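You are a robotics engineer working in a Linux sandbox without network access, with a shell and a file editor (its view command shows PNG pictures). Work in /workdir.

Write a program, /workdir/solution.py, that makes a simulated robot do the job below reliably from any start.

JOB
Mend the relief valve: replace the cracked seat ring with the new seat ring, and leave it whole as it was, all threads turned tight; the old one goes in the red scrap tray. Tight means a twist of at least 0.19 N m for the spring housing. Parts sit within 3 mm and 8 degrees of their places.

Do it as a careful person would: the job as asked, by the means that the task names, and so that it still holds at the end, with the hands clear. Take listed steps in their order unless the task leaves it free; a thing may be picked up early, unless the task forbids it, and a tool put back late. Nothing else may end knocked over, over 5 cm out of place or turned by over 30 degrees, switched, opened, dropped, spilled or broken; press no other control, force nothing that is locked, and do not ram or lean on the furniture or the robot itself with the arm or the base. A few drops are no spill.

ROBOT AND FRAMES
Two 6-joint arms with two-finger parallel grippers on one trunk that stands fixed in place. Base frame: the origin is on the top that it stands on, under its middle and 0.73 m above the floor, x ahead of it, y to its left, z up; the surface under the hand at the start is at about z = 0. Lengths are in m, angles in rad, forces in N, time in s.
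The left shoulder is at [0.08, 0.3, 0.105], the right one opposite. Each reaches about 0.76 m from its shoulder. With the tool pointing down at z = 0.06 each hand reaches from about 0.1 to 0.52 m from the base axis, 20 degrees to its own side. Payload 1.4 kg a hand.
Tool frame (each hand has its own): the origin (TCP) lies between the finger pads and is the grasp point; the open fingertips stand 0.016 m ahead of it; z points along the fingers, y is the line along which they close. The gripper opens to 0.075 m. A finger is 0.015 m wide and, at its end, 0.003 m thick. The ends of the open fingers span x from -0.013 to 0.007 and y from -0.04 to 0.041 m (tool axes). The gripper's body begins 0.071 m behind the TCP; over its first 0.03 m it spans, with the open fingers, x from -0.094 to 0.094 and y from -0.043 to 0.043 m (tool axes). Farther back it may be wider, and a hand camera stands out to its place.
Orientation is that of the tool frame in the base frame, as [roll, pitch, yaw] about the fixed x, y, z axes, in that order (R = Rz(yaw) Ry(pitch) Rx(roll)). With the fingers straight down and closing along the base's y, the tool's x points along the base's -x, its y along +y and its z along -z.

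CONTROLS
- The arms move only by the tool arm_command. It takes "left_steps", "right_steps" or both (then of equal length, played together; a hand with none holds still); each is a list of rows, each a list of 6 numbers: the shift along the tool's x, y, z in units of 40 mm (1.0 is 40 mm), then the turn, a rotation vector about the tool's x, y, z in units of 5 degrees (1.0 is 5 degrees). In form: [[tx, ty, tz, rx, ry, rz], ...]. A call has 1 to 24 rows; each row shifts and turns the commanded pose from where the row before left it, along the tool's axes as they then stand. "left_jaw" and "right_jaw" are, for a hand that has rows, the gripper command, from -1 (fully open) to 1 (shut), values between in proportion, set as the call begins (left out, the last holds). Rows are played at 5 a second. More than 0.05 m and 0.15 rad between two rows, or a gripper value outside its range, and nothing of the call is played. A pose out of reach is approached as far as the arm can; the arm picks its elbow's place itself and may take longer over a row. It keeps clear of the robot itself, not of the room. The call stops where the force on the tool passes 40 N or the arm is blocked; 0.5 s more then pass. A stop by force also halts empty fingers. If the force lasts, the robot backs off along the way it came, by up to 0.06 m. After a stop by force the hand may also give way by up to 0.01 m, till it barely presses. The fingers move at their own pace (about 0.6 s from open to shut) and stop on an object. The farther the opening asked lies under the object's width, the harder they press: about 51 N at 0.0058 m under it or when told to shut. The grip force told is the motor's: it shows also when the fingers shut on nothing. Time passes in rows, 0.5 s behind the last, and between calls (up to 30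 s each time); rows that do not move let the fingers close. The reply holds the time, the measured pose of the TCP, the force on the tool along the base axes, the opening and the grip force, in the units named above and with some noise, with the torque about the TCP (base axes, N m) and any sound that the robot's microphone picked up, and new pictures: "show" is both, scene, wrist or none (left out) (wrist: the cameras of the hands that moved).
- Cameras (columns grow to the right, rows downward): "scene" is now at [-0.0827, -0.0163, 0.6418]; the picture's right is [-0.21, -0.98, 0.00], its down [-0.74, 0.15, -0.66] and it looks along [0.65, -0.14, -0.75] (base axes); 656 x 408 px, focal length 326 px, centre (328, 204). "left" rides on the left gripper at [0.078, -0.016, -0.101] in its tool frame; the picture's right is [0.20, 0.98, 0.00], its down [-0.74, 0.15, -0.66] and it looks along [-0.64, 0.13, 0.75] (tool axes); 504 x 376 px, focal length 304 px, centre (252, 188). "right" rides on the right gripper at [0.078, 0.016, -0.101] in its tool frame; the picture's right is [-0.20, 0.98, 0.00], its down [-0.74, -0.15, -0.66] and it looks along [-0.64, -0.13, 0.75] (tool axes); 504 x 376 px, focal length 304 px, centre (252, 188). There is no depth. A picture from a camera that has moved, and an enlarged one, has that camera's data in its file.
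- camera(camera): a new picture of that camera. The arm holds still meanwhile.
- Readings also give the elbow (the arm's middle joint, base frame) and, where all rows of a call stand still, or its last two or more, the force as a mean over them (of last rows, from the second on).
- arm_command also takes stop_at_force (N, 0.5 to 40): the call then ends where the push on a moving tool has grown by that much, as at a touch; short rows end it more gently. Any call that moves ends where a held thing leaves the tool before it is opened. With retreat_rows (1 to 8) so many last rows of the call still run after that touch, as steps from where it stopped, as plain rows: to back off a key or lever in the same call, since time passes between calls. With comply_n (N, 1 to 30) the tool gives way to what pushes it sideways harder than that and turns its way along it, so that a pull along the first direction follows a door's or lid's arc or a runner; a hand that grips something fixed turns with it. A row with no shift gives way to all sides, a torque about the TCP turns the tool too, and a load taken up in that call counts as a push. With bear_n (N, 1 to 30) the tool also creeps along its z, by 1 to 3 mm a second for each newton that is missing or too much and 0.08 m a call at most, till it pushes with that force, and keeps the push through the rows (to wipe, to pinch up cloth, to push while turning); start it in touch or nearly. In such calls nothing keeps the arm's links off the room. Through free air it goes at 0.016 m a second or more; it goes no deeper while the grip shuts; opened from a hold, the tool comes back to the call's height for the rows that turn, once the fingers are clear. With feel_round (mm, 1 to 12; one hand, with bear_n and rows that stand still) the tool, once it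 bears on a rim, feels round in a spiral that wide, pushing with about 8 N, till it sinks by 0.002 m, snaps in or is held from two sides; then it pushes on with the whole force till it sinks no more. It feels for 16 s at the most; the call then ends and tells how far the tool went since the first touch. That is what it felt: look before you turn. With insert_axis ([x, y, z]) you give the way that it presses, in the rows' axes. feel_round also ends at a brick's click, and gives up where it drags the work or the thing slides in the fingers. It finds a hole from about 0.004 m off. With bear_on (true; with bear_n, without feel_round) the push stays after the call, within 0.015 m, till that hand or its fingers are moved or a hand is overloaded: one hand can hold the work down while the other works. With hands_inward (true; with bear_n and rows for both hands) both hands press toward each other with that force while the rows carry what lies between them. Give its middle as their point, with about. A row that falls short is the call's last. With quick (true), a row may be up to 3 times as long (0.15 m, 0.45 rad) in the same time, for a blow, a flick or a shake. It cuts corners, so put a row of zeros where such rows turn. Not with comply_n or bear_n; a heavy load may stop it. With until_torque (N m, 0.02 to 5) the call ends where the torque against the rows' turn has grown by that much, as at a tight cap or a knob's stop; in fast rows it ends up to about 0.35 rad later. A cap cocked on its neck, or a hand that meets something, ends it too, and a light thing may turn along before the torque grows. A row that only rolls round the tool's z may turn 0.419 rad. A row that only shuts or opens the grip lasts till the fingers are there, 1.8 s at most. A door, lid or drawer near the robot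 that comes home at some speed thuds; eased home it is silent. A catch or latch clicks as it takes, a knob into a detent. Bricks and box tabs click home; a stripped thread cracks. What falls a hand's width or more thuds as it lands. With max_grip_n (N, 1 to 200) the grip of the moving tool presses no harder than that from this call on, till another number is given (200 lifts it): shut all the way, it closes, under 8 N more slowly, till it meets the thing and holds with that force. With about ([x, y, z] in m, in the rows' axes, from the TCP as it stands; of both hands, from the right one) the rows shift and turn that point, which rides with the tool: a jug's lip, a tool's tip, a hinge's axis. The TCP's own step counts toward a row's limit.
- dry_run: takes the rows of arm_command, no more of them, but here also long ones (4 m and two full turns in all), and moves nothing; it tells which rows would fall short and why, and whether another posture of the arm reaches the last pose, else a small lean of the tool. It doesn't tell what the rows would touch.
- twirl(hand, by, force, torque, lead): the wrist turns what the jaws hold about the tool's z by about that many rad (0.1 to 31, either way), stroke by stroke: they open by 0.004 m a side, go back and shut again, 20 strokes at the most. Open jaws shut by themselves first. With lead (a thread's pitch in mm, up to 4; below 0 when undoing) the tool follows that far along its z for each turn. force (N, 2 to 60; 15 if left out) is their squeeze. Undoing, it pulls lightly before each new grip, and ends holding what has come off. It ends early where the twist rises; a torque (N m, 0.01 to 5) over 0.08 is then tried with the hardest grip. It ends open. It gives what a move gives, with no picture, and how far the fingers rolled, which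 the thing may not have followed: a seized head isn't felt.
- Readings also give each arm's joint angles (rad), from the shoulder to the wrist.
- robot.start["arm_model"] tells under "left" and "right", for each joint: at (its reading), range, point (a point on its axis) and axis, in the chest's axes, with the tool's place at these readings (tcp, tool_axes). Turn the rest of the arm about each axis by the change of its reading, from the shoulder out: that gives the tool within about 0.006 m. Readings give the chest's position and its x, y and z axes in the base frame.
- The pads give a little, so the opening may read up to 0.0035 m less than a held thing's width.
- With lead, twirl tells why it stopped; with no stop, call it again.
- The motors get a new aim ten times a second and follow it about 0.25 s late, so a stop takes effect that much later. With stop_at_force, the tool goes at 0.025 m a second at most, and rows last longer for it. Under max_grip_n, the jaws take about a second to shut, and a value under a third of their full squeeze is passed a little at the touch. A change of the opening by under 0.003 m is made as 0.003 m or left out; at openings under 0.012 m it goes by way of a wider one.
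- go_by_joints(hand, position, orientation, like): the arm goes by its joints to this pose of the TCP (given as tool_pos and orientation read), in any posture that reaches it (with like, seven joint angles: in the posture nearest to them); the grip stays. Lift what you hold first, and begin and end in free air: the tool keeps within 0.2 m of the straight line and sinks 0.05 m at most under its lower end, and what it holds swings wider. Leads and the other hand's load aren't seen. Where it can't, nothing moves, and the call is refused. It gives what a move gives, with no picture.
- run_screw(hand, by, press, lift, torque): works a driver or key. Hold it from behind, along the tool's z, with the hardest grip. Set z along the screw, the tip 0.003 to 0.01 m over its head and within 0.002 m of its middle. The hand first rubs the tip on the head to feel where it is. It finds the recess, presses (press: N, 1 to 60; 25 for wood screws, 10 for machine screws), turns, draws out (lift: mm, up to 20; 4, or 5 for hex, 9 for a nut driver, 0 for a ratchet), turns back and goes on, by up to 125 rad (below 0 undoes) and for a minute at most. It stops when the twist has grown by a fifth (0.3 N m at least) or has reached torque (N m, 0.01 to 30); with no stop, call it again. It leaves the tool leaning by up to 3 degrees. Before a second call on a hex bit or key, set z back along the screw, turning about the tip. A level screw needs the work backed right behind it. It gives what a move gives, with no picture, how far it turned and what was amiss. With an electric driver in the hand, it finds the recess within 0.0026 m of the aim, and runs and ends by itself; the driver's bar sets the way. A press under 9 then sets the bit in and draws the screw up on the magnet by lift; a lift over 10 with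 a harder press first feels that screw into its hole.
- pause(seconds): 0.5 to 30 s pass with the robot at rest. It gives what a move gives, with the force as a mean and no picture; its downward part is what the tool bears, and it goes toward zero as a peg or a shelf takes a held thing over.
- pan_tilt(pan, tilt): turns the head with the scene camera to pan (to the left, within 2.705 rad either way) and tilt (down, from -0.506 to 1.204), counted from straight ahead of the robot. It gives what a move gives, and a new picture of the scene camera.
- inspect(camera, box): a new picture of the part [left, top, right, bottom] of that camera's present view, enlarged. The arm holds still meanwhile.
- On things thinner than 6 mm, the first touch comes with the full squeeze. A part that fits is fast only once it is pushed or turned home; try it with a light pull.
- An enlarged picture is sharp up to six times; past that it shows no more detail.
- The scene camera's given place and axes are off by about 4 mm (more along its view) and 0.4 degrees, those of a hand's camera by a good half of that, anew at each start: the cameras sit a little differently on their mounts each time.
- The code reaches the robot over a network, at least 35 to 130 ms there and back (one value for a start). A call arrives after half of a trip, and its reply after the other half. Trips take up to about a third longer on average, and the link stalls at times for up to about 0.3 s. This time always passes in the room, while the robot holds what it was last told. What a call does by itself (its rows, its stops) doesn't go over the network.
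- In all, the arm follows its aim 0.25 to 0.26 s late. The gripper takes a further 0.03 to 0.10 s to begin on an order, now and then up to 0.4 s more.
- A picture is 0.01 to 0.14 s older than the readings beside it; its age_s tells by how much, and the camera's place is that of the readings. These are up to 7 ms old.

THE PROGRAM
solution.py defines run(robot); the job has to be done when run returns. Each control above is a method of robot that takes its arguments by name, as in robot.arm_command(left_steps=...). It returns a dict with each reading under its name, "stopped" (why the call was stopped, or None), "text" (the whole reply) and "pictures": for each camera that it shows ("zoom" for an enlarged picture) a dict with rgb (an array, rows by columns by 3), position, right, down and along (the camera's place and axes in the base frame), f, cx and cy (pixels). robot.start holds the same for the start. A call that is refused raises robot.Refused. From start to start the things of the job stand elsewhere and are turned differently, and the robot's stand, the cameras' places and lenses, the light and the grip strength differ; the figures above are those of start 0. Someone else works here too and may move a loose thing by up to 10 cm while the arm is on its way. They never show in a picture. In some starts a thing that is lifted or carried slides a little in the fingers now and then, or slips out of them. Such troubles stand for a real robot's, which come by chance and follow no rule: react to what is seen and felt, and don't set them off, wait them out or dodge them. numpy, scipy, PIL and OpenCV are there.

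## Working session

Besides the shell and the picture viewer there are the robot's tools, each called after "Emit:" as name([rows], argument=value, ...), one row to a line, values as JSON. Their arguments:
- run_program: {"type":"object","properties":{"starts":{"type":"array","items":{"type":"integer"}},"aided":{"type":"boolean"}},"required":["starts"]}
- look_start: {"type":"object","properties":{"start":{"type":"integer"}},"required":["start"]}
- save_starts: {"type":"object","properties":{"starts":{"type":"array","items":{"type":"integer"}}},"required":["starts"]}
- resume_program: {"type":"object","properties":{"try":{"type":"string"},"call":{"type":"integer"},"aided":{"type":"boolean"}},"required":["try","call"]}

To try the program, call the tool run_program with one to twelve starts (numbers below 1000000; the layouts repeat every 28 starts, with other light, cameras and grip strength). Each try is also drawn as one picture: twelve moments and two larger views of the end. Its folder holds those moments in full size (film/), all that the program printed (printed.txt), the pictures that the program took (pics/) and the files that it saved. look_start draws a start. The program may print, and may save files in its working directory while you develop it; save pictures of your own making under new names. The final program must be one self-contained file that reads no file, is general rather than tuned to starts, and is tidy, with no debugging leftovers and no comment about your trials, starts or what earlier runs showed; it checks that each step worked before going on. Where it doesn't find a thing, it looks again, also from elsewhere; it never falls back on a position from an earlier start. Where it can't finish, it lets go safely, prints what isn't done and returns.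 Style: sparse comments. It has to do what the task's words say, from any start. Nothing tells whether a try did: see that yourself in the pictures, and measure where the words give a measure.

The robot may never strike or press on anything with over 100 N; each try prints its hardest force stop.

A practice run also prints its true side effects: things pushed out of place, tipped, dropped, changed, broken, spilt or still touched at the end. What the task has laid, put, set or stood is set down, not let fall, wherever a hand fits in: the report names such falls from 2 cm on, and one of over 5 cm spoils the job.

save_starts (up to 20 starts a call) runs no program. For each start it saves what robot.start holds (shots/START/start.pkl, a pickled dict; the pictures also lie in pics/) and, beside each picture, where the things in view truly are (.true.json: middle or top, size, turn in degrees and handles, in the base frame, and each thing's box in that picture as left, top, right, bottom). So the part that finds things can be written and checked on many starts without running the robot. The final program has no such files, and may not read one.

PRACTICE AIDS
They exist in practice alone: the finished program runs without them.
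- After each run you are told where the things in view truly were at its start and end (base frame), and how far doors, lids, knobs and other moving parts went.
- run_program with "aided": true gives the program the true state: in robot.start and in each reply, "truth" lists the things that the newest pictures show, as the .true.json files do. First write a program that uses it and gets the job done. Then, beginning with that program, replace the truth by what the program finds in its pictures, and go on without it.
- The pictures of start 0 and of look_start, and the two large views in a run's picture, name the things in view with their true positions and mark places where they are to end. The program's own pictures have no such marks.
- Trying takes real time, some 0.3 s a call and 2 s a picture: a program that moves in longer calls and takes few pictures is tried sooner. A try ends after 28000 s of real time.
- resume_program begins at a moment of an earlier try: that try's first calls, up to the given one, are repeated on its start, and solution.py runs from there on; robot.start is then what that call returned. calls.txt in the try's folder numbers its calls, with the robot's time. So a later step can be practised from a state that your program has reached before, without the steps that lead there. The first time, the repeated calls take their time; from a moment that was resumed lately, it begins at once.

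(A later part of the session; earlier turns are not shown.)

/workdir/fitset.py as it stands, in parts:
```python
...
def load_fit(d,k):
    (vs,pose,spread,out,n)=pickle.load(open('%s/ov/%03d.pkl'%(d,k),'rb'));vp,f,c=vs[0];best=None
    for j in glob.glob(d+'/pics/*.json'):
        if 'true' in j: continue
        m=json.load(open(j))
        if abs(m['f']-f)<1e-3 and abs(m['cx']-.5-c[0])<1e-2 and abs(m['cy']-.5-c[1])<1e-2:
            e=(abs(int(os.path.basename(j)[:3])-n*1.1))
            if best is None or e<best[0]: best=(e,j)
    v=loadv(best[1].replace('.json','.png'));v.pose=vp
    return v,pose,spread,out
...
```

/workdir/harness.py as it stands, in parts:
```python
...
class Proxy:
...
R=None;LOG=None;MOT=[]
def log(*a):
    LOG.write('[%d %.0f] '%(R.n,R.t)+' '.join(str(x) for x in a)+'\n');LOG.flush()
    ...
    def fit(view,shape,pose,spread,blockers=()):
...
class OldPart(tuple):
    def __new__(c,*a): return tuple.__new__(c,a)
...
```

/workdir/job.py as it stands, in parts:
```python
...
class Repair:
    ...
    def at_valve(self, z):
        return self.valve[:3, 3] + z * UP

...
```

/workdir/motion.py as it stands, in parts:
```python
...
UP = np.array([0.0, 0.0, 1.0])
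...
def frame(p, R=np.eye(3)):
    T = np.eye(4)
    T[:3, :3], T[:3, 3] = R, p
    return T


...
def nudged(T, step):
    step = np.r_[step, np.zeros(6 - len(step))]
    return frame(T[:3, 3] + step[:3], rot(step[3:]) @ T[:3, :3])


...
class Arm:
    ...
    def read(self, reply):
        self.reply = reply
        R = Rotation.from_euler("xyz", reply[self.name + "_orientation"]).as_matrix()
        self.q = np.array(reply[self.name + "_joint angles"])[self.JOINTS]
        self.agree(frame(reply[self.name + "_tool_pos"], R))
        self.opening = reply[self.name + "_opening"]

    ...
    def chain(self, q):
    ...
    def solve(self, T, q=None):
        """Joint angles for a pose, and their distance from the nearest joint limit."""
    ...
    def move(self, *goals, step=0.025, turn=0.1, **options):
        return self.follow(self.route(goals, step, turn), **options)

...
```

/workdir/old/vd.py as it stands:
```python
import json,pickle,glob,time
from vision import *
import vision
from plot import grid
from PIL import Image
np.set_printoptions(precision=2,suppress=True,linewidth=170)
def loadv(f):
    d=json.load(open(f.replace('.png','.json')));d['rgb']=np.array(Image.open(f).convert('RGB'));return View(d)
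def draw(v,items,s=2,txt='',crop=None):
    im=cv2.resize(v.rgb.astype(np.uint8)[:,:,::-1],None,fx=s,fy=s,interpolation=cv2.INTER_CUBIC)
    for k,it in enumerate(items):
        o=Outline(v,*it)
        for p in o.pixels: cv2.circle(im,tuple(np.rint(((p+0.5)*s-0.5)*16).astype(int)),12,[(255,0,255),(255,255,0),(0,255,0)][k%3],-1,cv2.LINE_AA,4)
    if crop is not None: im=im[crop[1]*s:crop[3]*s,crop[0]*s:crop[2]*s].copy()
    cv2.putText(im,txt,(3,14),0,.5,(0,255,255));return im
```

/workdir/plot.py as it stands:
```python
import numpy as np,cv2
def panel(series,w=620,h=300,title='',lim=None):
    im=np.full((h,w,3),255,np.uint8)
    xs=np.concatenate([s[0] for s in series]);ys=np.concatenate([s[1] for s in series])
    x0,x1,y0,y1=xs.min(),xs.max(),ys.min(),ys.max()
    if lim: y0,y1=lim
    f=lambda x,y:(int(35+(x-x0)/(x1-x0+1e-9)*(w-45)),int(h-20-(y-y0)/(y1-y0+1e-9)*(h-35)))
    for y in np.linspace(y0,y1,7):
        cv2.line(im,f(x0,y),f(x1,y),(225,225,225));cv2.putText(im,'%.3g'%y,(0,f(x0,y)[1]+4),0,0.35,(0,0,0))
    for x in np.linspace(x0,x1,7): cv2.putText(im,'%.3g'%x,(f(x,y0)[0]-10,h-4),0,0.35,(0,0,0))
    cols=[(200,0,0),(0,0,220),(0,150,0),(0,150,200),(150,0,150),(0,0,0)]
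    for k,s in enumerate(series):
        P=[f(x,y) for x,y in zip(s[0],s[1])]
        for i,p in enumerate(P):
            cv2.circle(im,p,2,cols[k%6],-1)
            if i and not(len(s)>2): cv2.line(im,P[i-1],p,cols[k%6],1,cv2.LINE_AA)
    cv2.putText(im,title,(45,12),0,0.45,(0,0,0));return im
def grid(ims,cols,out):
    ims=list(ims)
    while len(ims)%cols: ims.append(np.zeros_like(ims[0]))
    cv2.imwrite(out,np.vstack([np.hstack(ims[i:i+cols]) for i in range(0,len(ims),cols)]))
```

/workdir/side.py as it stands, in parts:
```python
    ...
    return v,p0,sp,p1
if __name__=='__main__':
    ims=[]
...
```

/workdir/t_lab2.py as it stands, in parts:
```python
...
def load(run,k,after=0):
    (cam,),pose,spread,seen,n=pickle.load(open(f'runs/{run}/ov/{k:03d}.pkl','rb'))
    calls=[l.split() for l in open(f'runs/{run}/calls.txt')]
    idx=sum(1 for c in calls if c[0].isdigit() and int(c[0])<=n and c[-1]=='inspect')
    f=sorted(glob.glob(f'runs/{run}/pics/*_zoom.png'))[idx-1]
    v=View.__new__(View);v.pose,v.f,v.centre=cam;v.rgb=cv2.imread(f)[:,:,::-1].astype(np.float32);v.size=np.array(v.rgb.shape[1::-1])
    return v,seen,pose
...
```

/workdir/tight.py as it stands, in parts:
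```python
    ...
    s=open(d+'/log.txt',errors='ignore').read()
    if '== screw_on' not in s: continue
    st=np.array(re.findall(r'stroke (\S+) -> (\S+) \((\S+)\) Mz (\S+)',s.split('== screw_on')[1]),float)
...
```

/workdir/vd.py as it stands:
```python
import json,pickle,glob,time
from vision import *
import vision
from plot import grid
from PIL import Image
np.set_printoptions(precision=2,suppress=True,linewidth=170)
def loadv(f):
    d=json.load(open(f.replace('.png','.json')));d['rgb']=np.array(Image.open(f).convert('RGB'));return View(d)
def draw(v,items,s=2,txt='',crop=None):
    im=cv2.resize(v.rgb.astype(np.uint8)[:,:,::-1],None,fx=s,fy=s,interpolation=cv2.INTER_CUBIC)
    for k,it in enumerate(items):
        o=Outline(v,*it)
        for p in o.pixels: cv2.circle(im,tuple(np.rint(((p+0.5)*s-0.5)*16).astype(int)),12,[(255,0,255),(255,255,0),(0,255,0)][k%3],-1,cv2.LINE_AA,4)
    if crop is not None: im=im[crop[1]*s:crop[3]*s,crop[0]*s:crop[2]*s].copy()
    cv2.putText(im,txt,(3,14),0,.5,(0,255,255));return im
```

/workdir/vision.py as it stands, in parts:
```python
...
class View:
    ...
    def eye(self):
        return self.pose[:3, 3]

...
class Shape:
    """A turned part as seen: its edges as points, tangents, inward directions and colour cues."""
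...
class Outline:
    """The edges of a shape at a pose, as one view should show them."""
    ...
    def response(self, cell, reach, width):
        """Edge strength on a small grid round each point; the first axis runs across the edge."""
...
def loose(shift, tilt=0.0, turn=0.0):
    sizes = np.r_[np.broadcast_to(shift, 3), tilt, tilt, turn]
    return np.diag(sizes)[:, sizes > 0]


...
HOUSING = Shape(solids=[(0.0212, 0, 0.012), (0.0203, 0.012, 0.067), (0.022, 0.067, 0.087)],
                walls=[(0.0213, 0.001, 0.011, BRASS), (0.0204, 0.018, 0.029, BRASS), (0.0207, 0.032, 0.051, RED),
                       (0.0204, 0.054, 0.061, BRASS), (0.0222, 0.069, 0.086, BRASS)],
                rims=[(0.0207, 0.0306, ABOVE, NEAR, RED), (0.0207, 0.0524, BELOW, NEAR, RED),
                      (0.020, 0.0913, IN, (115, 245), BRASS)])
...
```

```bash
cd /workdir && cat > resid.py <<'EOF'
import pickle,numpy as np,sys,glob,re
np.set_printoptions(precision=0,suppress=True,linewidth=200)
for d in sorted(sum((glob.glob('runs/%s*'%a) for a in sys.argv[1:]),[])):
    M=pickle.load(open(d+'/mot.pkl','rb'));s=open(d+'/log.txt',errors='ignore').read()
    steps={k:int(n) for n,k in re.findall(r'\[(\d+) \d+\] == (\w+)',s)}
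    stops=[int(n) for n in re.findall(r'\[(\d+) \d+\]   STOP',s)]
    if 'fit_housing' not in steps: continue
    end=steps.get('screw_on',steps.get('give_up'))
    main=[m['h'] for m in M if m['n']>steps['remove_housing']+3][0]
    out=[]
    for a,b in ((0,steps['remove_housing']),(steps['scrap_old_ring'],steps['fit_poppet']),(end-60,end)):
        r=[(m['q']-m['want'])*1e3 for m in M if m['h']==main and m['free'] and a<m['n']<=b]
        out.append(np.median(r,0))
    print(d[5:],main[0],*out,[n for n in stops if n<end])
EOF
python resid.py 055 057
```

```text
055_start225 l [-1.  3.  4. -4. -1. -1.] [ 0.  1.  0.  1. -0.  1.] [0. 1. 0. 1. 0. 1.] []
055_start226 r [ 2.  1.  1. -2. -2.  2.] [1. 1. 1. 0. 0. 1.] [ 0.  2.  0.  3. -1. -0.] [82]
055_start227 l [1. 1. 3. 1. 1. 1.] [ 0.  2.  0.  1. -0. -0.] [-1.  2. -1.  2. -0. -0.] []
055_start228 r [ 1.  1. -3.  4. -2. -1.] [ 1. -0.  3.  1. -0.  1.] [ 0.  1. -0.  2.  0.  0.] []
055_start229 r [ 1.  1.  4. -2. -2. -0.] [1. 0. 2. 0. 1. 1.] [ 0.  1.  0.  2.  1. -0.] []
055_start230 l [ 0.  1.  3. -1. -1.  2.] [ 0.  0.  2.  0. -0.  0.] [ 0.  1.  1.  1. -0.  1.] []
055_start231 l [ 0.  6. -4.  2. -0. -0.] [-0.  1.  1. -0.  0. -1.] [ 0.  1.  2. -3.  1.  1.] []
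055_start232 r [ 1.  0.  1. -0. -0. -1.] [ 1. -1.  1.  1.  1.  1.] [ 0.  1. -0.  0.  0.  0.] []
055_start233 r [ 1.  0. -2.  3. -2. -1.] [ 1. -1.  2.  1.  1. -0.] [ 0.  2. -1.  1.  1.  0.] []
055_start234 r [-1.  5. -2.  1. -1. -1.] [ 0. -1.  2. -0.  0.  1.] [ 1.  0.  0.  1.  0. -0.] []
055_start235 r [ 2. -1. -0. -2.  1.  1.] [-0.  1.  0. -0.  0.  0.] [ 1.  0.  2. -1. -0.  0.] []
057_start252 r [ 4.  2. -1. -3.  1.  2.] [0. 1. 1. 0. 1. 0.] [ 0. -0.  2.  1. -0.  1.] []
057_start253 l [-1.  5.  3. -2.  0. -3.] [-0.  2.  0.  1.  2. -1.] [-1. -1. -1.  2. -0. -1.] []
057_start255 l [-0.  5. -5.  1. -1. -0.] [ 1.  1. -0.  0. -1.  0.] [ 0. -2. -1. -0.  1. -1.] []
057_start258 l [ 3.  1.  2.  1.  0. -0.] [-0.  5.  3. -3.  0. -1.] [-1.  3.  7. -7.  1. -2.] [119]
057_start259 l [ 1. -1.  1.  1.  1.  1.] [-0. -1.  5. -2. -1.  0.] [-0.  1.  2. -0. -0. -0.] []
057_start264 r [-1.  1. -0. -1. -2. -2.] [-0. -1.  2. -0.  0. -0.] [ 0. -0.  2.  0.  0.  1.] []
057_start265 r [-0.  0.  8. -5.  0. -0.] [-0.  0.  1.  0.  1. -1.] [  7. -12.  -8.  12.   1.   6.] [233, 314]
057_start280 r [ 4.  1.  4. -3.  1.  2.] [-1. -0.  1. -0. -1. -1.] [ 1. -0.  1.  0. -0. -0.] []
057_start281 l [-1. -0.  1.  1.  4. -0.] [ 0.  2. -0.  1. -0.  0.] [0. 1. 1. 1. 0. 0.] []
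057_start283 l [-1. -1.  3. -2.  1. -3.] [ 1.  0.  2. -0. -0.  0.] [ 0. -1. -2.  0.  1. -0.] []
057_start286 l [-0.  1.  3. -4. -1. -1.] [1. 1. 1. 0. 0. 0.] [ 1. -4. -8.  4.  1. -0.] []
057_start287 l [ 1.  2.  1.  3.  2. -2.] [-0. -1.  1.  2. -0. -1.] [ 1.  1.  0.  1. -0. -0.] []
```

```bash
cd /workdir && grep -ln "go_by_joints" old/* *.py runs/*/calls.txt 2>/dev/null | head; grep -a "STOP" runs/057_start265/log.txt | cut -c1-330; ls runs/057_start265 | head -30
```

```text
[233 354]   STOP arm_command stopped in row 5 (right hand): the held thing left the tool; the commanded pose is now the measured one
[314 436]   STOP arm_command stopped in row 1 (left hand): the force on the tool passed its limit at 40 N (the readings are from after the stop); the commanded pose is now the measured one
calls.txt
cp_failed.pkl
cp_fit_new_ring.pkl
cp_fit_poppet.pkl
cp_prepare.pkl
cp_remove_housing.pkl
cp_remove_poppet.pkl
cp_scrap_old_ring.pkl
end.jpg
film
film.png
log.txt
mot.pkl
ov
pics
printed.txt
solution.py
```

```bash
cd /workdir && cat > solution.py <<'EOF'
import sys; sys.path.insert(0,'/workdir')
import harness, numpy as np
from motion import *
def extra(J,R,log):
    h=J.main
    def wander(tag):
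        T=h.pose;res=[]
        for d in ([0.02,0,0],[0,0.02,0.0],[-0.02,0,0.01],[0,-0.02,0],[0.01,0.01,0.01],[-0.01,-0.01,-0.02]):
            T=nudged(T,d);want=h.solve(T,h.q)[0];h.move(T);res.append((h.q-want)*1e3)
        log(tag,np.mean(res,0),np.std(res,0))
    h.read(R.start);
    wander('before')
    for k in range(2):
        r=h.reply;t0=R.t;q0=h.q
        T=h.chain(h.q)[0]
        rep=R.go_by_joints(hand=h.name,position=T[:3,3].tolist(),orientation=Rotation.from_matrix(T[:3,:3]).as_euler('xyz').tolist(),like=list(r[h.name+'_joint angles']))
        log(rep['text'][:600]);h.read(rep);log('moved',(h.q-q0)*1e3,'took',R.t-t0);h.aim=T
        wander('after')
        h.aim=nudged(h.aim,[0.004,-0.003,0.003,0.01,0,0.01]);wander('spoilt')
def run(robot): harness.main(robot,resume=('057_start265','failed'),extra=extra)
EOF
grep -a "give_up" runs/057_start265/log.txt
```

```text
[503 631] == give_up
```

```bash
cd /workdir && sed -i "s/resume=('057_start265','failed'),extra=extra/resume=('057_start286','fit_poppet'),until='',extra=extra/; s/h.read(R.start);//" solution.py && tail -2 solution.py
```

```text
        h.aim=nudged(h.aim,[0.004,-0.003,0.003,0.01,0,0.01]);wander('spoilt')
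def run(robot): harness.main(robot,resume=('057_start286','fit_poppet'),until='',extra=extra)
```

Emit:
resume_program(try="057_start286", call=230)

```text
start 286: the program ran to its end; ended at 371 s after 32 calls; force stops 0; side effects: none; picture: runs/058_start286/film.png
truly, at the start (base frame, m): new seat ring middle [0.227, 0.238, 0.006], turned -133.0 degrees; spring housing middle [0.33, 0.18, 0.097], turned -90.0 degrees; scrap top [0.343, -0.117, 0.004], turned -64.0 degrees; ear defenders middle [0.42, -0.31, 0.041], turned -78.0 degrees; small parts board middle [0.34, 0.4, 0.015], turned -90.0 degrees; red scrap tray middle [0.343, -0.117, 0.018], turned -64.0 degrees; relief valve leaflet middle [0.592, 0.071, 0.133], turned -99.0 degrees; hex key set middle [0.54, 0.6, 0.014], turned -80.0 degrees; spring clamp middle [0.369, 0.7, 0.012], turned -20.0 degrees
truly, at the end (base frame, m): valve poppet middle [0.329, 0.18, 0.101], turned -90.0 degrees; spring plate middle [0.33, 0.179, 0.086], turned -90.0 degrees; valve spring middle [0.33, 0.179, 0.105], turned -90.0 degrees; spring button middle [0.33, 0.179, 0.128], turned -90.0 degrees; spring housing middle [0.391, 0.052, 0.047], turned -120.0 degrees; cracked seat ring middle [0.344, -0.114, 0.01], turned -123.0 degrees; scrap top [0.343, -0.117, 0.004], turned -64.0 degrees; ear defenders middle [0.42, -0.31, 0.041], turned -78.0 degrees; small parts board middle [0.34, 0.4, 0.015], turned -90.0 degrees; red scrap tray middle [0.343, -0.117, 0.018], turned -64.0 degrees; spring clamp middle [0.369, 0.7, 0.012], turned -20.0 degrees; hex key set middle [0.54, 0.6, 0.014], turned -80.0 degrees
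```

```bash
cd /workdir && cut -c1-400 runs/058_start286/log.txt
```

```text
[236 351] before [ 2.4  -0.26 -2.52  3.87  1.22  1.19] [5.46 3.15 4.54 2.4  4.25 5.57]
[237 352] time: 352.2
left_tool_pos: [0.3098, 0.4565, 0.1504]
left_orientation: [-3.11, 0.513, -2.553]
left_ft_force: [-0.3, 0.3, 0.2]
left_moment: [-0.02, -0.02, -0.01]
left_opening: 0.042
left_grip_force: 0.1
left_joint angles: [-0.576, -0.216, 0.0, 1.955, 0.89, 1.546, 0.01]
left_elbow: [0.0292, 0.2799, 0.3629]
right_tool_pos: [0.3561, -0.3082, 0.1661]
right_orientation: [3.108, 0.442, 3.114]
right_ft_force: [1.4, 1.6, -1.3]
right_moment: [-0.04, -0.04, -0.05]
right_opening: 0.0499
right_grip_force: 0.1
right_joint angles: [-0.049, -0.138, 0.0, 1.808, 1.03, 1.527, -0.019]
right_elbow: [0.0439, -0.2989
[237 352] moved [-1.72  0.74  0.74  0.17 -0.09 -0.01] took 0.8000000000000114
[243 357] after [ 1.08  2.44  0.79 -0.52  0.13  0.26] [1.37 3.47 6.32 5.37 2.43 2.15]
[249 361] spoilt [-27.24   5.51   5.44  -3.14 -21.11 -29.4 ] [4.13 3.83 6.97 2.47 6.09 4.59]
[250 362] time: 362.1
left_tool_pos: [0.3064, 0.4618, 0.1463]
left_orientation: [-3.1, 0.499, -2.564]
left_ft_force: [-1.0, 0.7, 0.3]
left_moment: [-0.01, -0.01, 0.03]
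left_opening: 0.042
left_grip_force: 0.1
left_joint angles: [-0.609, -0.202, 0.0, 1.955, 0.89, 1.513, -0.026]
left_elbow: [0.0329, 0.2809, 0.364]
right_tool_pos: [0.3559, -0.3086, 0.1659]
right_orientation: [3.107, 0.442, 3.114]
right_ft_force: [2.0, 0.6, 0.3]
right_moment: [0.01, -0.03, -0.06]
right_opening: 0.0499
right_grip_force: 0.1
right_joint angles: [-0.051, -0.138, 0.0, 1.808, 1.031, 1.527, -0.019]
right_elbow: [0.0439, -0.2989, 
[250 362] moved [-1.59  1.05  0.25  0.83 -2.06 -1.22] took 0.8000000000000114
[256 367] after [-0.81  3.26  0.05  0.5  -0.75 -1.86] [2.76 4.14 3.12 1.9  2.06 3.58]
[262 371] spoilt [-15.02  -2.72  17.9   -9.57 -17.07 -18.06] [4.24 3.65 7.89 6.53 2.64 4.52]
[262 371] left offsets [  2.58  11.4    4.82  50.25  20.76 -23.19] shift [14.73  9.95 -0.85]
[262 371] right offsets [  1.04  13.35  -2.19 -13.52  19.23 -25.47] shift [-2.29 10.42  1.23]
[262 371] end
```

```bash
cd /workdir && ls runs/057_start280/pics | tail -5; ls runs/057_start280/pics | wc -l; cat vd.py | head -30; cat mkset.py | head -30; for r in 280 287 283; do grep -a 'watch_housing' runs/057_start$r/log.txt | tail -2 | cut -c1-100; done
```

```text
342_zoom.png
350_zoom.json
350_zoom.png
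410_zoom.json
410_zoom.png
212
import json,pickle,glob,time
from vision import *
import vision
from plot import grid
from PIL import Image
np.set_printoptions(precision=2,suppress=True,linewidth=170)
def loadv(f):
    d=json.load(open(f.replace('.png','.json')));d['rgb']=np.array(Image.open(f).convert('RGB'));return View(d)
def draw(v,items,s=2,txt='',crop=None):
    im=cv2.resize(v.rgb.astype(np.uint8)[:,:,::-1],None,fx=s,fy=s,interpolation=cv2.INTER_CUBIC)
    for k,it in enumerate(items):
        o=Outline(v,*it)
        for p in o.pixels: cv2.circle(im,tuple(np.rint(((p+0.5)*s-0.5)*16).astype(int)),12,[(255,0,255),(255,255,0),(0,255,0)][k%3],-1,cv2.LINE_AA,4)
    if crop is not None: im=im[crop[1]*s:crop[3]*s,crop[0]*s:crop[2]*s].copy()
    cv2.putText(im,txt,(3,14),0,.5,(0,255,255));return im
import glob,pickle,json,re,os,numpy as np,job
out=[]
for d in sorted(glob.glob('runs/03[46]_*')):
    try: J,n0=pickle.load(open(d+'/cp_remove_housing.pkl','rb'))
    except Exception as e: continue
    sc=sorted(glob.glob(d+'/pics/*_scene.png'))
    out.append(('valve',sc[1] if '000' in sc[0] else sc[0],J.valve[:3,3]))
    out+= [('valve',sc[0],J.valve[:3,3])]
    k=len(sc)
    for f in (sc[4],sc[-2]): out.append(('stand',f,J.parked[:3,3]))
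for f in ('262_left','267_scene','269_scene'): out.append(('stand','runs/036_start7/pics/%s.png'%f,np.array([0.185,0.05,0])))
for s in range(14):
    f=glob.glob('shots/%d/pics/*scene.png'%s)[0];t=json.load(open(f.replace('.png','.true.json')))
    t=t if isinstance(t,list) else t['things']
    x=[x for x in t if x['name']=='spring housing'][0];p=[v for k,v in x.items() if k.startswith('middle') or k in('center','centre','pos','position')][0];out.append(('valve',f,np.array([p[0],p[1],0])))
pickle.dump(out,open('hset.pkl','wb'));print(len(out))
[306 410]   fit098 watch_housing.s sup 0.92 [-0.   0.   0.1  0.   0.1  0.2]
[306 410]   fit099 watch_housing sup 0.96 [-0.2 -0.6  0.5  4.5 -0.8 -0. ]
[277 406]   fit077 watch_housing.s sup 0.87 [-0.2 -0.2  0.1 -0.2  0.2 -0.1]
[277 406]   fit078 watch_housing sup 0.90 [ 1.  -0.2  1.1 -5.9 -8.  -0. ]
[311 423]   fit099 watch_housing.s sup 0.83 [-0.  -0.2 -0.  -0.4 -0.2 -0.7]
[311 423]   fit100 watch_housing sup 0.90 [  1.4  -0.7   0.7  -6.5 -11.9  -0. ]
```

```bash
cd /workdir && cat > t_bias.py <<'EOF'
import harness,re,glob,json,pickle,sys
from vd import *
from job import *
def picture(d,k):
    (vw,),pose,spread,out,n=pickle.load(open('%s/ov/%03d.pkl'%(d,k),'rb'))
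    best=None
    for f in glob.glob(d+'/pics/*zoom*.json'):
        j=json.load(open(f))
        e=abs(j['f']-vw[1])+abs(j['cx']-0.5-vw[2][0])+abs(j['cy']-0.5-vw[2][1])
        if e<1e-3:
            c=(norm(np.array(j['position'])-vw[0][:3,3]),f)
            best=c if best is None else max(best,c,key=lambda c:c[1])
    if best is None: return None
    v=loadv(best[1].replace('.json','.png'));v.pose=vw[0];return v,out
def cases():
    for d in sorted(glob.glob('runs/05[157]_*')+glob.glob('runs/048_*')):
        s=open(d+'/log.txt',errors='ignore').read()
        if '== screw_on' not in s: continue
        k=int(re.findall(r'fit(\d+) watch_housing sup',s)[-1])
        p=picture(d,k)
        if p is None: continue
        J,_=harness.load(d[5:],'fit_housing')
        yield d,k,p[0],p[1],J
if __name__=='__main__':
    out=[]
    for d,k,v,seen,J in cases():
        off=seen[:3,3]-J.at_valve(0.056)
        if off[2]>0.0005: continue
        ray=J.at_valve(0.08)-v.eye;dist=norm(ray);h=ray[:2]/norm(ray[:2])
        print(d[5:],J.main.name[0],k,'along %.2f side %.2f z %.2f'%(off[:2]@h*1e3,np.cross(np.r_[h,0],off)[2]*1e3,off[2]*1e3),'dist %.0f elev %.0f'%(dist*1e3,np.degrees(np.arcsin(-ray[2]/dist))),'tilt',seen[:2,2]*1e3)
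        out.append((d,k,v.pose,v.f,v.centre,v.rgb.astype(np.uint8),seen,J.valve))
    pickle.dump(out,open('tmp/bias.pkl','wb'))
EOF
python t_bias.py
```

```text
048_start140 r 82 along 1.52 side -0.00 z -0.88 dist 274 elev 19 tilt [-2.67  3.98]
048_start141 l 79 along 0.82 side 0.04 z -0.84 dist 277 elev 18 tilt [ 0.67 -1.05]
048_start142 r 86 along 0.44 side -0.08 z -0.63 dist 274 elev 17 tilt [-3.86  4.72]
048_start143 l 84 along 0.89 side 0.04 z -0.88 dist 274 elev 19 tilt [-1.33 -1.7 ]
048_start144 r 83 along 0.50 side -0.13 z -0.92 dist 278 elev 18 tilt [1.74 0.87]
048_start145 r 92 along 1.45 side -0.14 z -0.79 dist 281 elev 18 tilt [-1.93  4.53]
048_start146 l 81 along 1.32 side -0.02 z -0.97 dist 278 elev 19 tilt [-2.79 -3.66]
048_start147 l 79 along 1.52 side 0.08 z -0.80 dist 276 elev 18 tilt [-1.92 -7.88]
048_start148 r 84 along 0.89 side 0.05 z -0.83 dist 280 elev 18 tilt [-4.76  2.55]
048_start149 r 95 along 0.71 side 0.00 z -0.92 dist 279 elev 18 tilt [ 0.55 -0.4 ]
048_start150 r 85 along 0.55 side -0.06 z -0.75 dist 276 elev 19 tilt [-1.12  2.16]
048_start151 r 85 along 1.61 side -0.02 z -0.91 dist 276 elev 18 tilt [-4.13  4.39]
051_start196 r 96 along 0.57 side 0.01 z -0.64 dist 277 elev 19 tilt [-4.54  4.18]
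051_start197 l 78 along 1.46 side 0.01 z -0.77 dist 275 elev 18 tilt [-2.67 -5.54]
051_start198 r 87 along 0.60 side -0.00 z -0.79 dist 275 elev 18 tilt [-1.1   1.78]
051_start199 l 85 along 0.78 side -0.01 z -1.03 dist 279 elev 18 tilt [0.54 2.89]
051_start202 l 83 along 0.83 side 0.01 z -1.08 dist 282 elev 18 tilt [-0.1   1.78]
051_start203 l 99 along 1.51 side -0.00 z -1.12 dist 277 elev 18 tilt [3.48 5.13]
051_start208 r 104 along -0.09 side -0.05 z -0.60 dist 277 elev 19 tilt [-1.31  3.58]
051_start209 r 84 along 1.51 side 0.05 z -0.64 dist 278 elev 17 tilt [-7.15  8.31]
055_start225 l 87 along 3.05 side 0.49 z -1.51 dist 280 elev 26 tilt [ 81.53 -33.78]
055_start227 l 85 along 1.24 side 0.11 z -0.85 dist 273 elev 18 tilt [-1.07 -5.13]
055_start228 r 80 along 1.00 side -0.06 z -0.86 dist 277 elev 18 tilt [-1.14  3.02]
055_start229 r 93 along 1.88 side -0.05 z -0.76 dist 275 elev 19 tilt [-6.96  7.8 ]
055_start230 l 83 along 1.71 side 0.03 z -0.82 dist 277 elev 18 tilt [-3.89 -6.42]
055_start231 l 82 along 1.60 side 0.08 z -1.02 dist 282 elev 17 tilt [ 1.44 -0.88]
055_start232 r 84 along 1.40 side 0.10 z -0.72 dist 279 elev 18 tilt [-6.35  5.93]
055_start233 r 92 along 1.11 side 0.07 z -0.52 dist 275 elev 18 tilt [-7.84  8.53]
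055_start234 r 99 along 0.72 side 0.05 z -0.67 dist 279 elev 18 tilt [-4.36  3.08]
055_start235 r 95 along 1.84 side 0.08 z -0.81 dist 277 elev 19 tilt [-2.89  2.54]
057_start252 r 84 along 0.60 side 0.02 z -0.60 dist 280 elev 18 tilt [-5.86  7.02]
057_start258 l 95 along 0.65 side 0.06 z -0.71 dist 273 elev 18 tilt [-2.74 -5.46]
057_start259 l 80 along 0.67 side 0.05 z -0.78 dist 275 elev 17 tilt [ 0.36 -2.08]
057_start264 r 81 along 0.59 side -0.05 z -0.76 dist 275 elev 18 tilt [-1.91  3.35]
057_start280 r 99 along 1.35 side -0.00 z -0.87 dist 279 elev 19 tilt [-3.1   2.17]
057_start283 l 100 along 2.23 side 0.13 z -1.04 dist 273 elev 18 tilt [ 1.47 -1.51]
057_start287 l 78 along 0.69 side 0.08 z -0.85 dist 277 elev 18 tilt [-0.22 -2.88]
```

```bash
cd /workdir && cat > t_bias2.py <<'EOF'
import pickle
from vd import *
from job import *
import vision
D=pickle.load(open('tmp/bias.pkl','rb'))
def mk(c):
    v=View.__new__(View);v.pose,v.f,v.centre,v.rgb=c[2],c[3],c[4],c[5].astype(np.float32);v.size=np.array(v.rgb.shape[1::-1]);return v
def offsets(v,shape,pose):
    o=Outline(v,shape,pose)
    if len(o.cues)<3: return None
    s=o.response(1.0,8,1).mean(2)
    i=np.clip(s[:,4:-4].argmax(1)+4,1,15);n=np.arange(len(s));a,b,c=s[n,i-1],s[n,i],s[n,i+1]
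    x=i-8+np.clip(0.5*(c-a)/np.maximum(2*b-a-c,1e-6),-.5,.5)
    return o,x,b
if __name__=='__main__':
    rows=[]
    for c in D:
        if '225' in c[0]: continue
        v=mk(c);true=frame(c[7][:3,3]+0.0555*UP);mm=norm(true[:3,3]+0.04*UP-v.eye)/v.f*1e3
        r=[]
        for w in HOUSING.walls:
            o,x,b=offsets(v,Shape(HOUSING.solids,[w]),true);L=o.across[:,0]>0
            r+=[np.median(x[L])*mm,np.median(x[~L])*mm]
        for w in HOUSING.rims:
            o,x,b=offsets(v,Shape(HOUSING.solids,[],[w]),true);r.append(np.median(x)*mm)
        rows.append(r)
        off=c[6][:3,3]-true[:3,3];h=(true[:2,3]-v.eye[:2]);h/=norm(h)
        print(c[0][5:],'%.2f'%(off[:2]@h*1e3),'px %.2f'%mm,np.array(r))
    rows=np.array(rows);print(np.median(rows,0));w=rows[:,:10].reshape(-1,5,2).mean(2);print('walls inward',np.median(w,0),w.std(0),'rims',np.median(rows[:,10:],0),rows[:,10:].std(0))
    ims=[draw(mk(c),[(HOUSING,c[6])],2,c[0]) for c in D if any(k in c[0] for k in ('283','208'))]
    cv2.imwrite('tmp/m.png',np.hstack(ims))
EOF
python t_bias2.py
```

```text
Traceback (most recent call last):
  File "/workdir/t_bias2.py", line 25, in <module>
    o,x,b=offsets(v,Shape(HOUSING.solids,[],[w]),true);r.append(np.median(x)*mm)
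    ^^^^^
TypeError: cannot unpack non-iterable NoneType object
```

View /workdir/tmp/m.png

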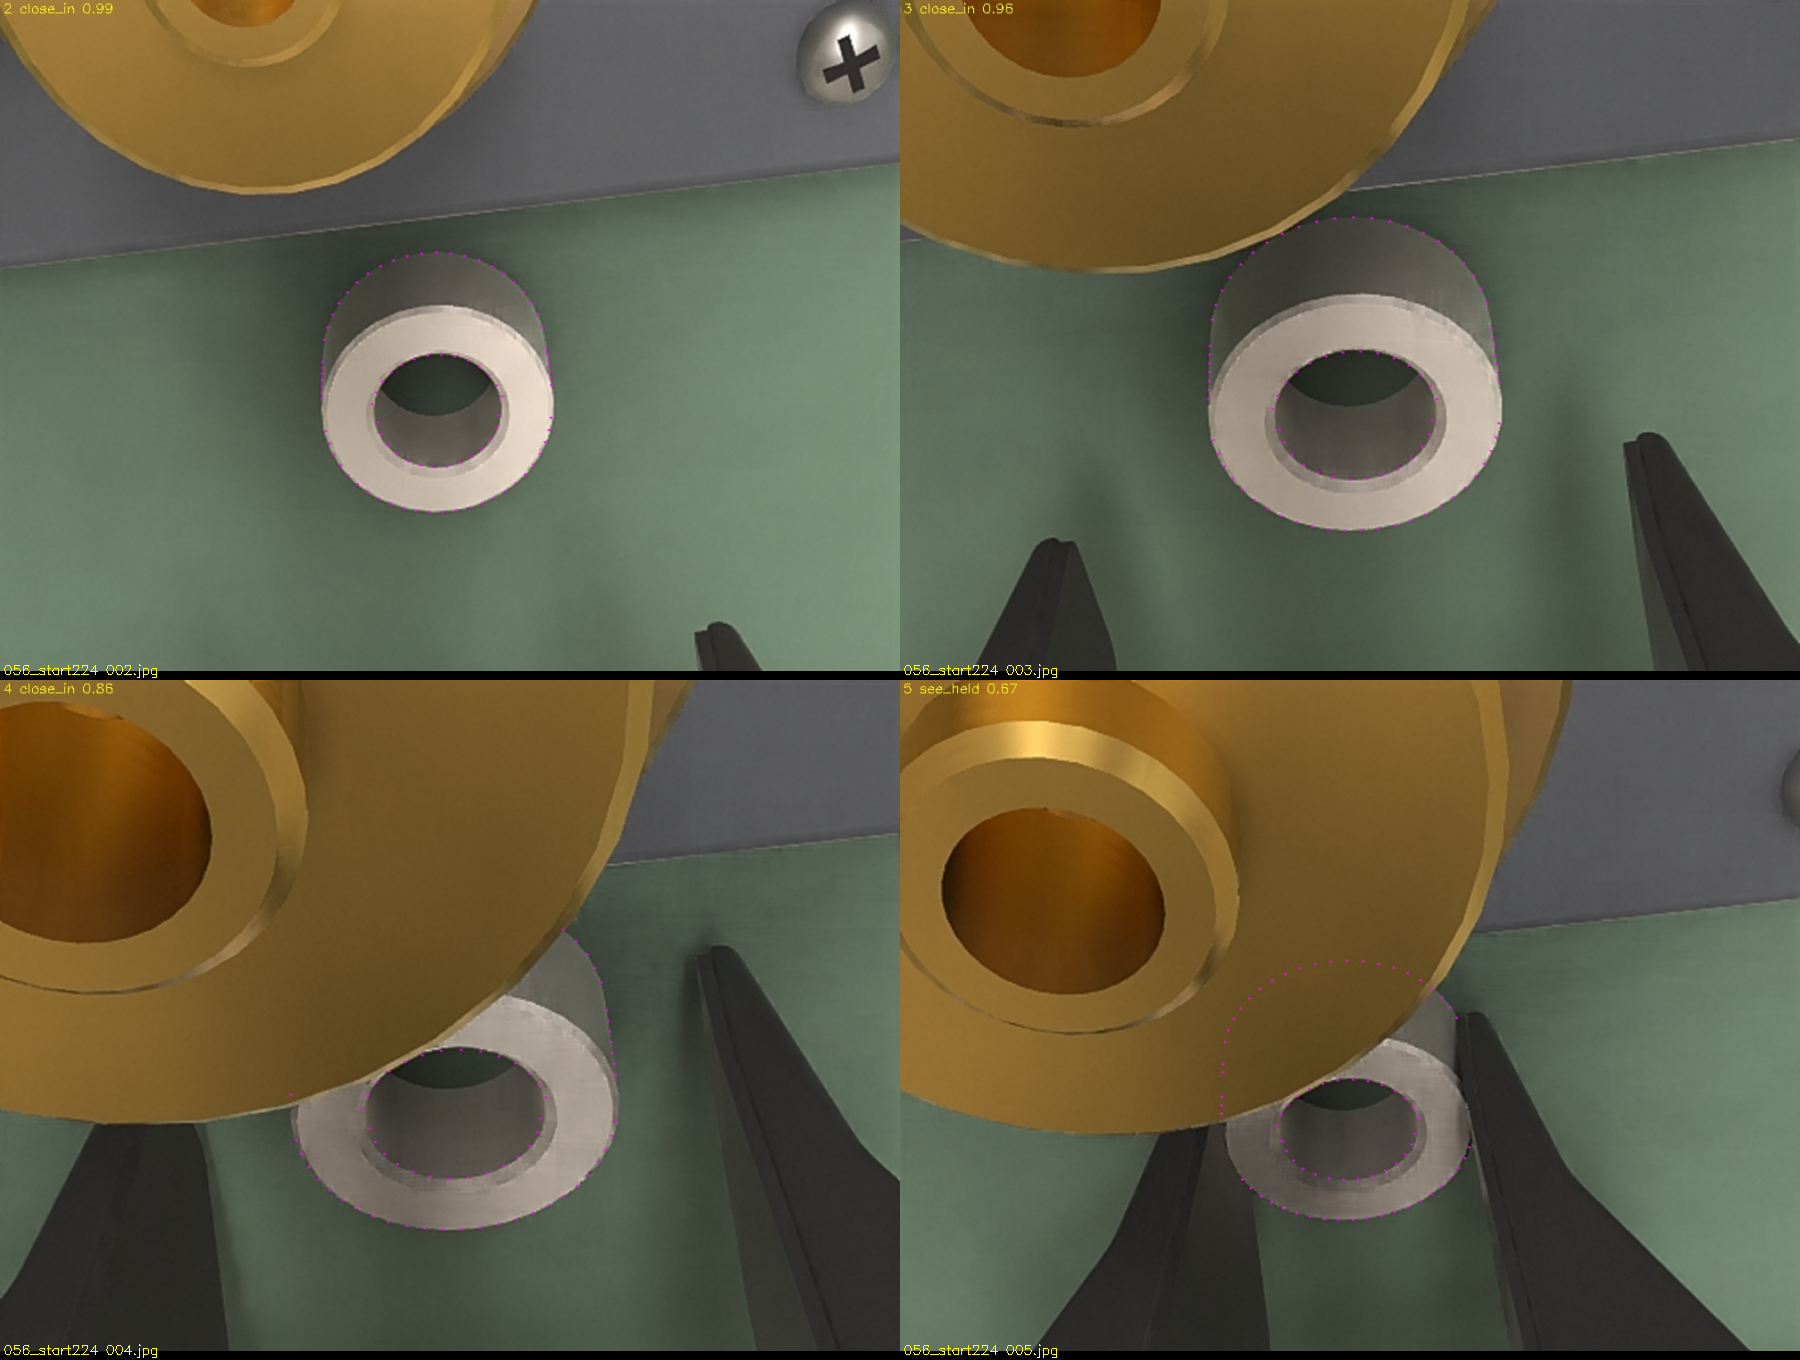

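```bash
cd /workdir && sed -i 's/for w in HOUSING.rims:/for w in HOUSING.rims[:2]:/' t_bias2.py && python t_bias2.py
```

```text
048_start140 1.52 px 0.41 [ 0.26  0.07  0.31  0.08 -0.05  0.2   0.19  0.13  0.06 -0.39 -0.01  0.06]
048_start141 0.82 px 0.41 [ 0.1   0.08  0.12  1.22 -0.04  0.07  0.23  0.88   nan -0.12 -0.06  0.13]
048_start142 0.44 px 0.41 [-0.    0.1   0.03  0.11 -0.07  0.09 -0.21  0.17 -0.17 -0.08 -0.16  0.19]
048_start143 0.89 px 0.42 [ 0.1   0.23  0.14  0.65  0.28 -0.02  0.25  0.84 -0.24 -0.17 -0.17  0.14]
048_start144 0.50 px 0.41 [-0.03  0.08  0.09  0.21 -0.08  0.11  0.45  0.14 -0.21   nan -0.29  0.22]
048_start145 1.45 px 0.41 [ 0.02  0.17  0.12  0.07  0.02  0.43  0.2   0.26 -0.07 -0.12  0.05  0.01]
048_start146 1.32 px 0.41 [ 0.15  0.28  0.22  0.8  -0.02 -0.    0.35  1.38   nan -0.1  -0.16  0.22]
048_start147 1.52 px 0.41 [ 0.18  0.08  0.14  1.08  0.06  0.03  0.23  0.96   nan -0.04  0.    0.09]
048_start148 0.89 px 0.41 [ 0.51  0.12  1.02  0.08 -0.03  0.06  0.08  0.31 -0.18   nan -0.21  0.2 ]
048_start149 0.71 px 0.41 [ 0.18  0.07  0.19  0.11  0.02 -0.03  0.22  0.33 -0.12   nan -0.19  0.17]
048_start150 0.55 px 0.41 [ 0.17  0.16  0.11  0.17  0.01  0.02  0.1   0.3  -0.15 -0.23 -0.15  0.13]
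048_start151 1.61 px 0.41 [ 0.3   0.12  0.21  0.11 -0.04  0.21  1.67  0.13 -0.05   nan -0.05  0.09]
051_start196 0.57 px 0.41 [ 0.11  0.12  0.14  0.14  0.03 -0.15  0.11  0.18 -0.23 -0.2  -0.14  0.15]
051_start197 1.46 px 0.41 [ 0.17  0.31  0.13  1.33 -0.01  0.07  0.22  1.16 -1.43 -0.06  0.04  0.04]
051_start198 0.60 px 0.41 [ 0.01  0.13  0.09  0.11  0.02 -0.18  0.45  0.15 -0.15   nan -0.16  0.16]
051_start199 0.78 px 0.41 [ 0.08  0.33  0.16  1.06 -0.02 -0.01  0.26  0.83   nan -0.17 -0.24  0.21]
051_start202 0.83 px 0.41 [ 0.16  0.27  0.21  0.71  0.01 -0.03  0.3   0.93   nan -0.19 -0.3   0.3 ]
051_start203 1.51 px 0.41 [ 0.07  0.3   0.1   1.28  0.05  0.09  0.24  0.92   nan -0.06  0.09  0.1 ]
051_start208 -0.09 px 0.41 [-0.01  0.06  0.04  0.13  0.05 -0.17  0.1   0.09 -0.19   nan -0.28  0.18]
051_start209 1.51 px 0.41 [ 0.08  0.2   0.26  0.17  0.3  -0.42  0.23  0.33 -0.24   nan  0.01  0.08]
055_start227 1.24 px 0.41 [ 0.19  0.18  0.19  1.37  0.05  0.01  0.27  1.     nan -0.21 -0.05  0.16]
055_start228 1.00 px 0.41 [ 0.02  0.15  0.14  0.18  0.04 -0.06  0.5   0.21 -0.16   nan -0.13  0.16]
055_start229 1.88 px 0.41 [ 0.1   0.25  0.18  0.24  0.07  0.23  0.15  0.42 -0.19 -0.03  0.06  0.06]
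055_start230 1.71 px 0.41 [ 0.13  0.23  0.19  0.42  0.05  0.09  0.26  1.51   nan -0.08  0.06  0.1 ]
055_start231 1.60 px 0.41 [ 0.12  0.03  0.14  0.19  0.08  0.08  0.23  0.23   nan -0.08 -0.03  0.13]
055_start232 1.40 px 0.41 [ 0.57  0.15  1.24  0.16  0.12 -0.24  0.16  0.28 -0.15   nan -0.04  0.07]
055_start233 1.11 px 0.41 [ 0.19  0.11  0.26  0.13  0.1  -0.5   0.21  0.31 -0.09 -0.15  0.01  0.05]
055_start234 0.72 px 0.41 [ 0.12  0.12  0.17  0.16  0.02 -0.17  0.13  0.33 -0.2    nan -0.11  0.1 ]
055_start235 1.84 px 0.41 [ 0.3   0.15  0.29  0.13  0.09 -0.45  1.83  0.17 -0.02 -0.6   0.19 -0.13]
057_start252 0.60 px 0.41 [ 0.17  0.14  0.18  0.12  0.06  0.04  0.12  0.15 -0.11   nan -0.15  0.2 ]
057_start258 0.65 px 0.41 [ 0.11  0.08  0.19  1.43  0.01 -0.01 -0.03  0.77   nan -0.22 -0.17  0.2 ]
057_start259 0.67 px 0.41 [ 0.13  0.2   0.14  1.   -0.07  0.01  0.22  1.02   nan -0.12 -0.13  0.12]
057_start264 0.59 px 0.41 [ 0.07  0.17  0.09  0.19  0.02  0.07  0.15  0.18 -0.23   nan -0.2   0.18]
057_start280 1.35 px 0.41 [ 0.08  0.12  0.07  0.15  0.2   0.24 -0.01  0.22 -0.12  0.07 -0.05  0.07]
057_start283 2.23 px 0.41 [ 0.2   0.17  0.2   1.08  0.17  0.08  0.2   0.84   nan -0.05  0.21  0.02]
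057_start287 0.69 px 0.41 [ 0.21  0.26  0.17  0.73 -0.01 -0.02 -0.04  1.01   nan -0.15 -0.2   0.24]
[ 0.12  0.15  0.16  0.19  0.02  0.02  0.22  0.32   nan   nan -0.12  0.13]
walls inward [0.16 0.21 0.01 0.3   nan] [0.07 0.24 0.09 0.26  nan] rims [-0.12  0.13] [0.13 0.08]
numpy/_core/fromnumeric.py:3860: RuntimeWarning: Mean of empty slice.
  return _methods._mean(a, axis=axis, dtype=dtype,
numpy/_core/_methods.py:144: RuntimeWarning: invalid value encountered in scalar divide
  ret = ret.dtype.type(ret / rcount)
```

```bash
cd /workdir && cat > t_bias3.py <<'EOF'
from t_bias2 import *
def trial(name,H):
    A=[]
    for c in D:
        if '225' in c[0]: continue
        v=mk(c);true=frame(c[7][:3,3]+0.0555*UP);h=(true[:2,3]-v.eye[:2]);h/=norm(h)
        prior=nudged(true,np.r_[h*0.0,0])
        p=fit(v,H,prior,loose([0.002,0.002,0.004],0.015))[0]
        p,sup,_=fit(v,H,p,loose([0.002,0.002,0.004],0.015))
        off=p[:3,3]-true[:3,3];A.append([off[:2]@h*1e3,off[2]*1e3,p[:2,2]@h*1e3,sup])
    A=np.array(A);print(name,'mean',A.mean(0),'sd',A.std(0),'range',A[:,0].min().round(2),A[:,0].max().round(2))
trial('old',HOUSING)
W=[(0.02118, 0.001, 0.011, BRASS), (0.02025, 0.018, 0.029, BRASS), (0.0207, 0.032, 0.051, RED),(0.0202, 0.054, 0.061, BRASS), (0.0223, 0.069, 0.086, BRASS)]
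S=[(0.0211, 0, 0.012), (0.0202, 0.012, 0.067), (0.022, 0.067, 0.087)]
trial('new',Shape(S,W,HOUSING.rims))
trial('new+foot',Shape(S,W,HOUSING.rims+[(0.0211,0.0005,ABOVE,NEAR,ANY)]))
trial('no tube',Shape(S,[W[0],W[2],W[4]],HOUSING.rims))
EOF
python t_bias3.py 2>&1 | grep -v Warn; python - <<'EOF'
import sys; sys.path.insert(0,'/workdir')
from t_bias2 import *
ims=[draw(mk(c),[(HOUSING,c[6])],2,c[0]) for c in D if any(k in c[0] for k in ('283','208'))]
cv2.imwrite('tmp/m.png',np.hstack(ims))
EOF
```

```text
old mean [ 1.01 -0.39 -0.86  0.94] sd [0.45 0.12 1.96 0.04] range -0.1 2.15
new mean [ 0.48 -0.2  -2.09  0.94] sd [0.47 0.15 2.22 0.04] range -0.69 1.72
new+foot mean [ 0.69 -0.19 -4.19  0.95] sd [0.26 0.15 3.2  0.03] range 0.03 1.18
no tube mean [ 0.41 -0.16 -2.63  0.97] sd [0.51 0.16 2.48 0.02] range -0.64 1.83
```

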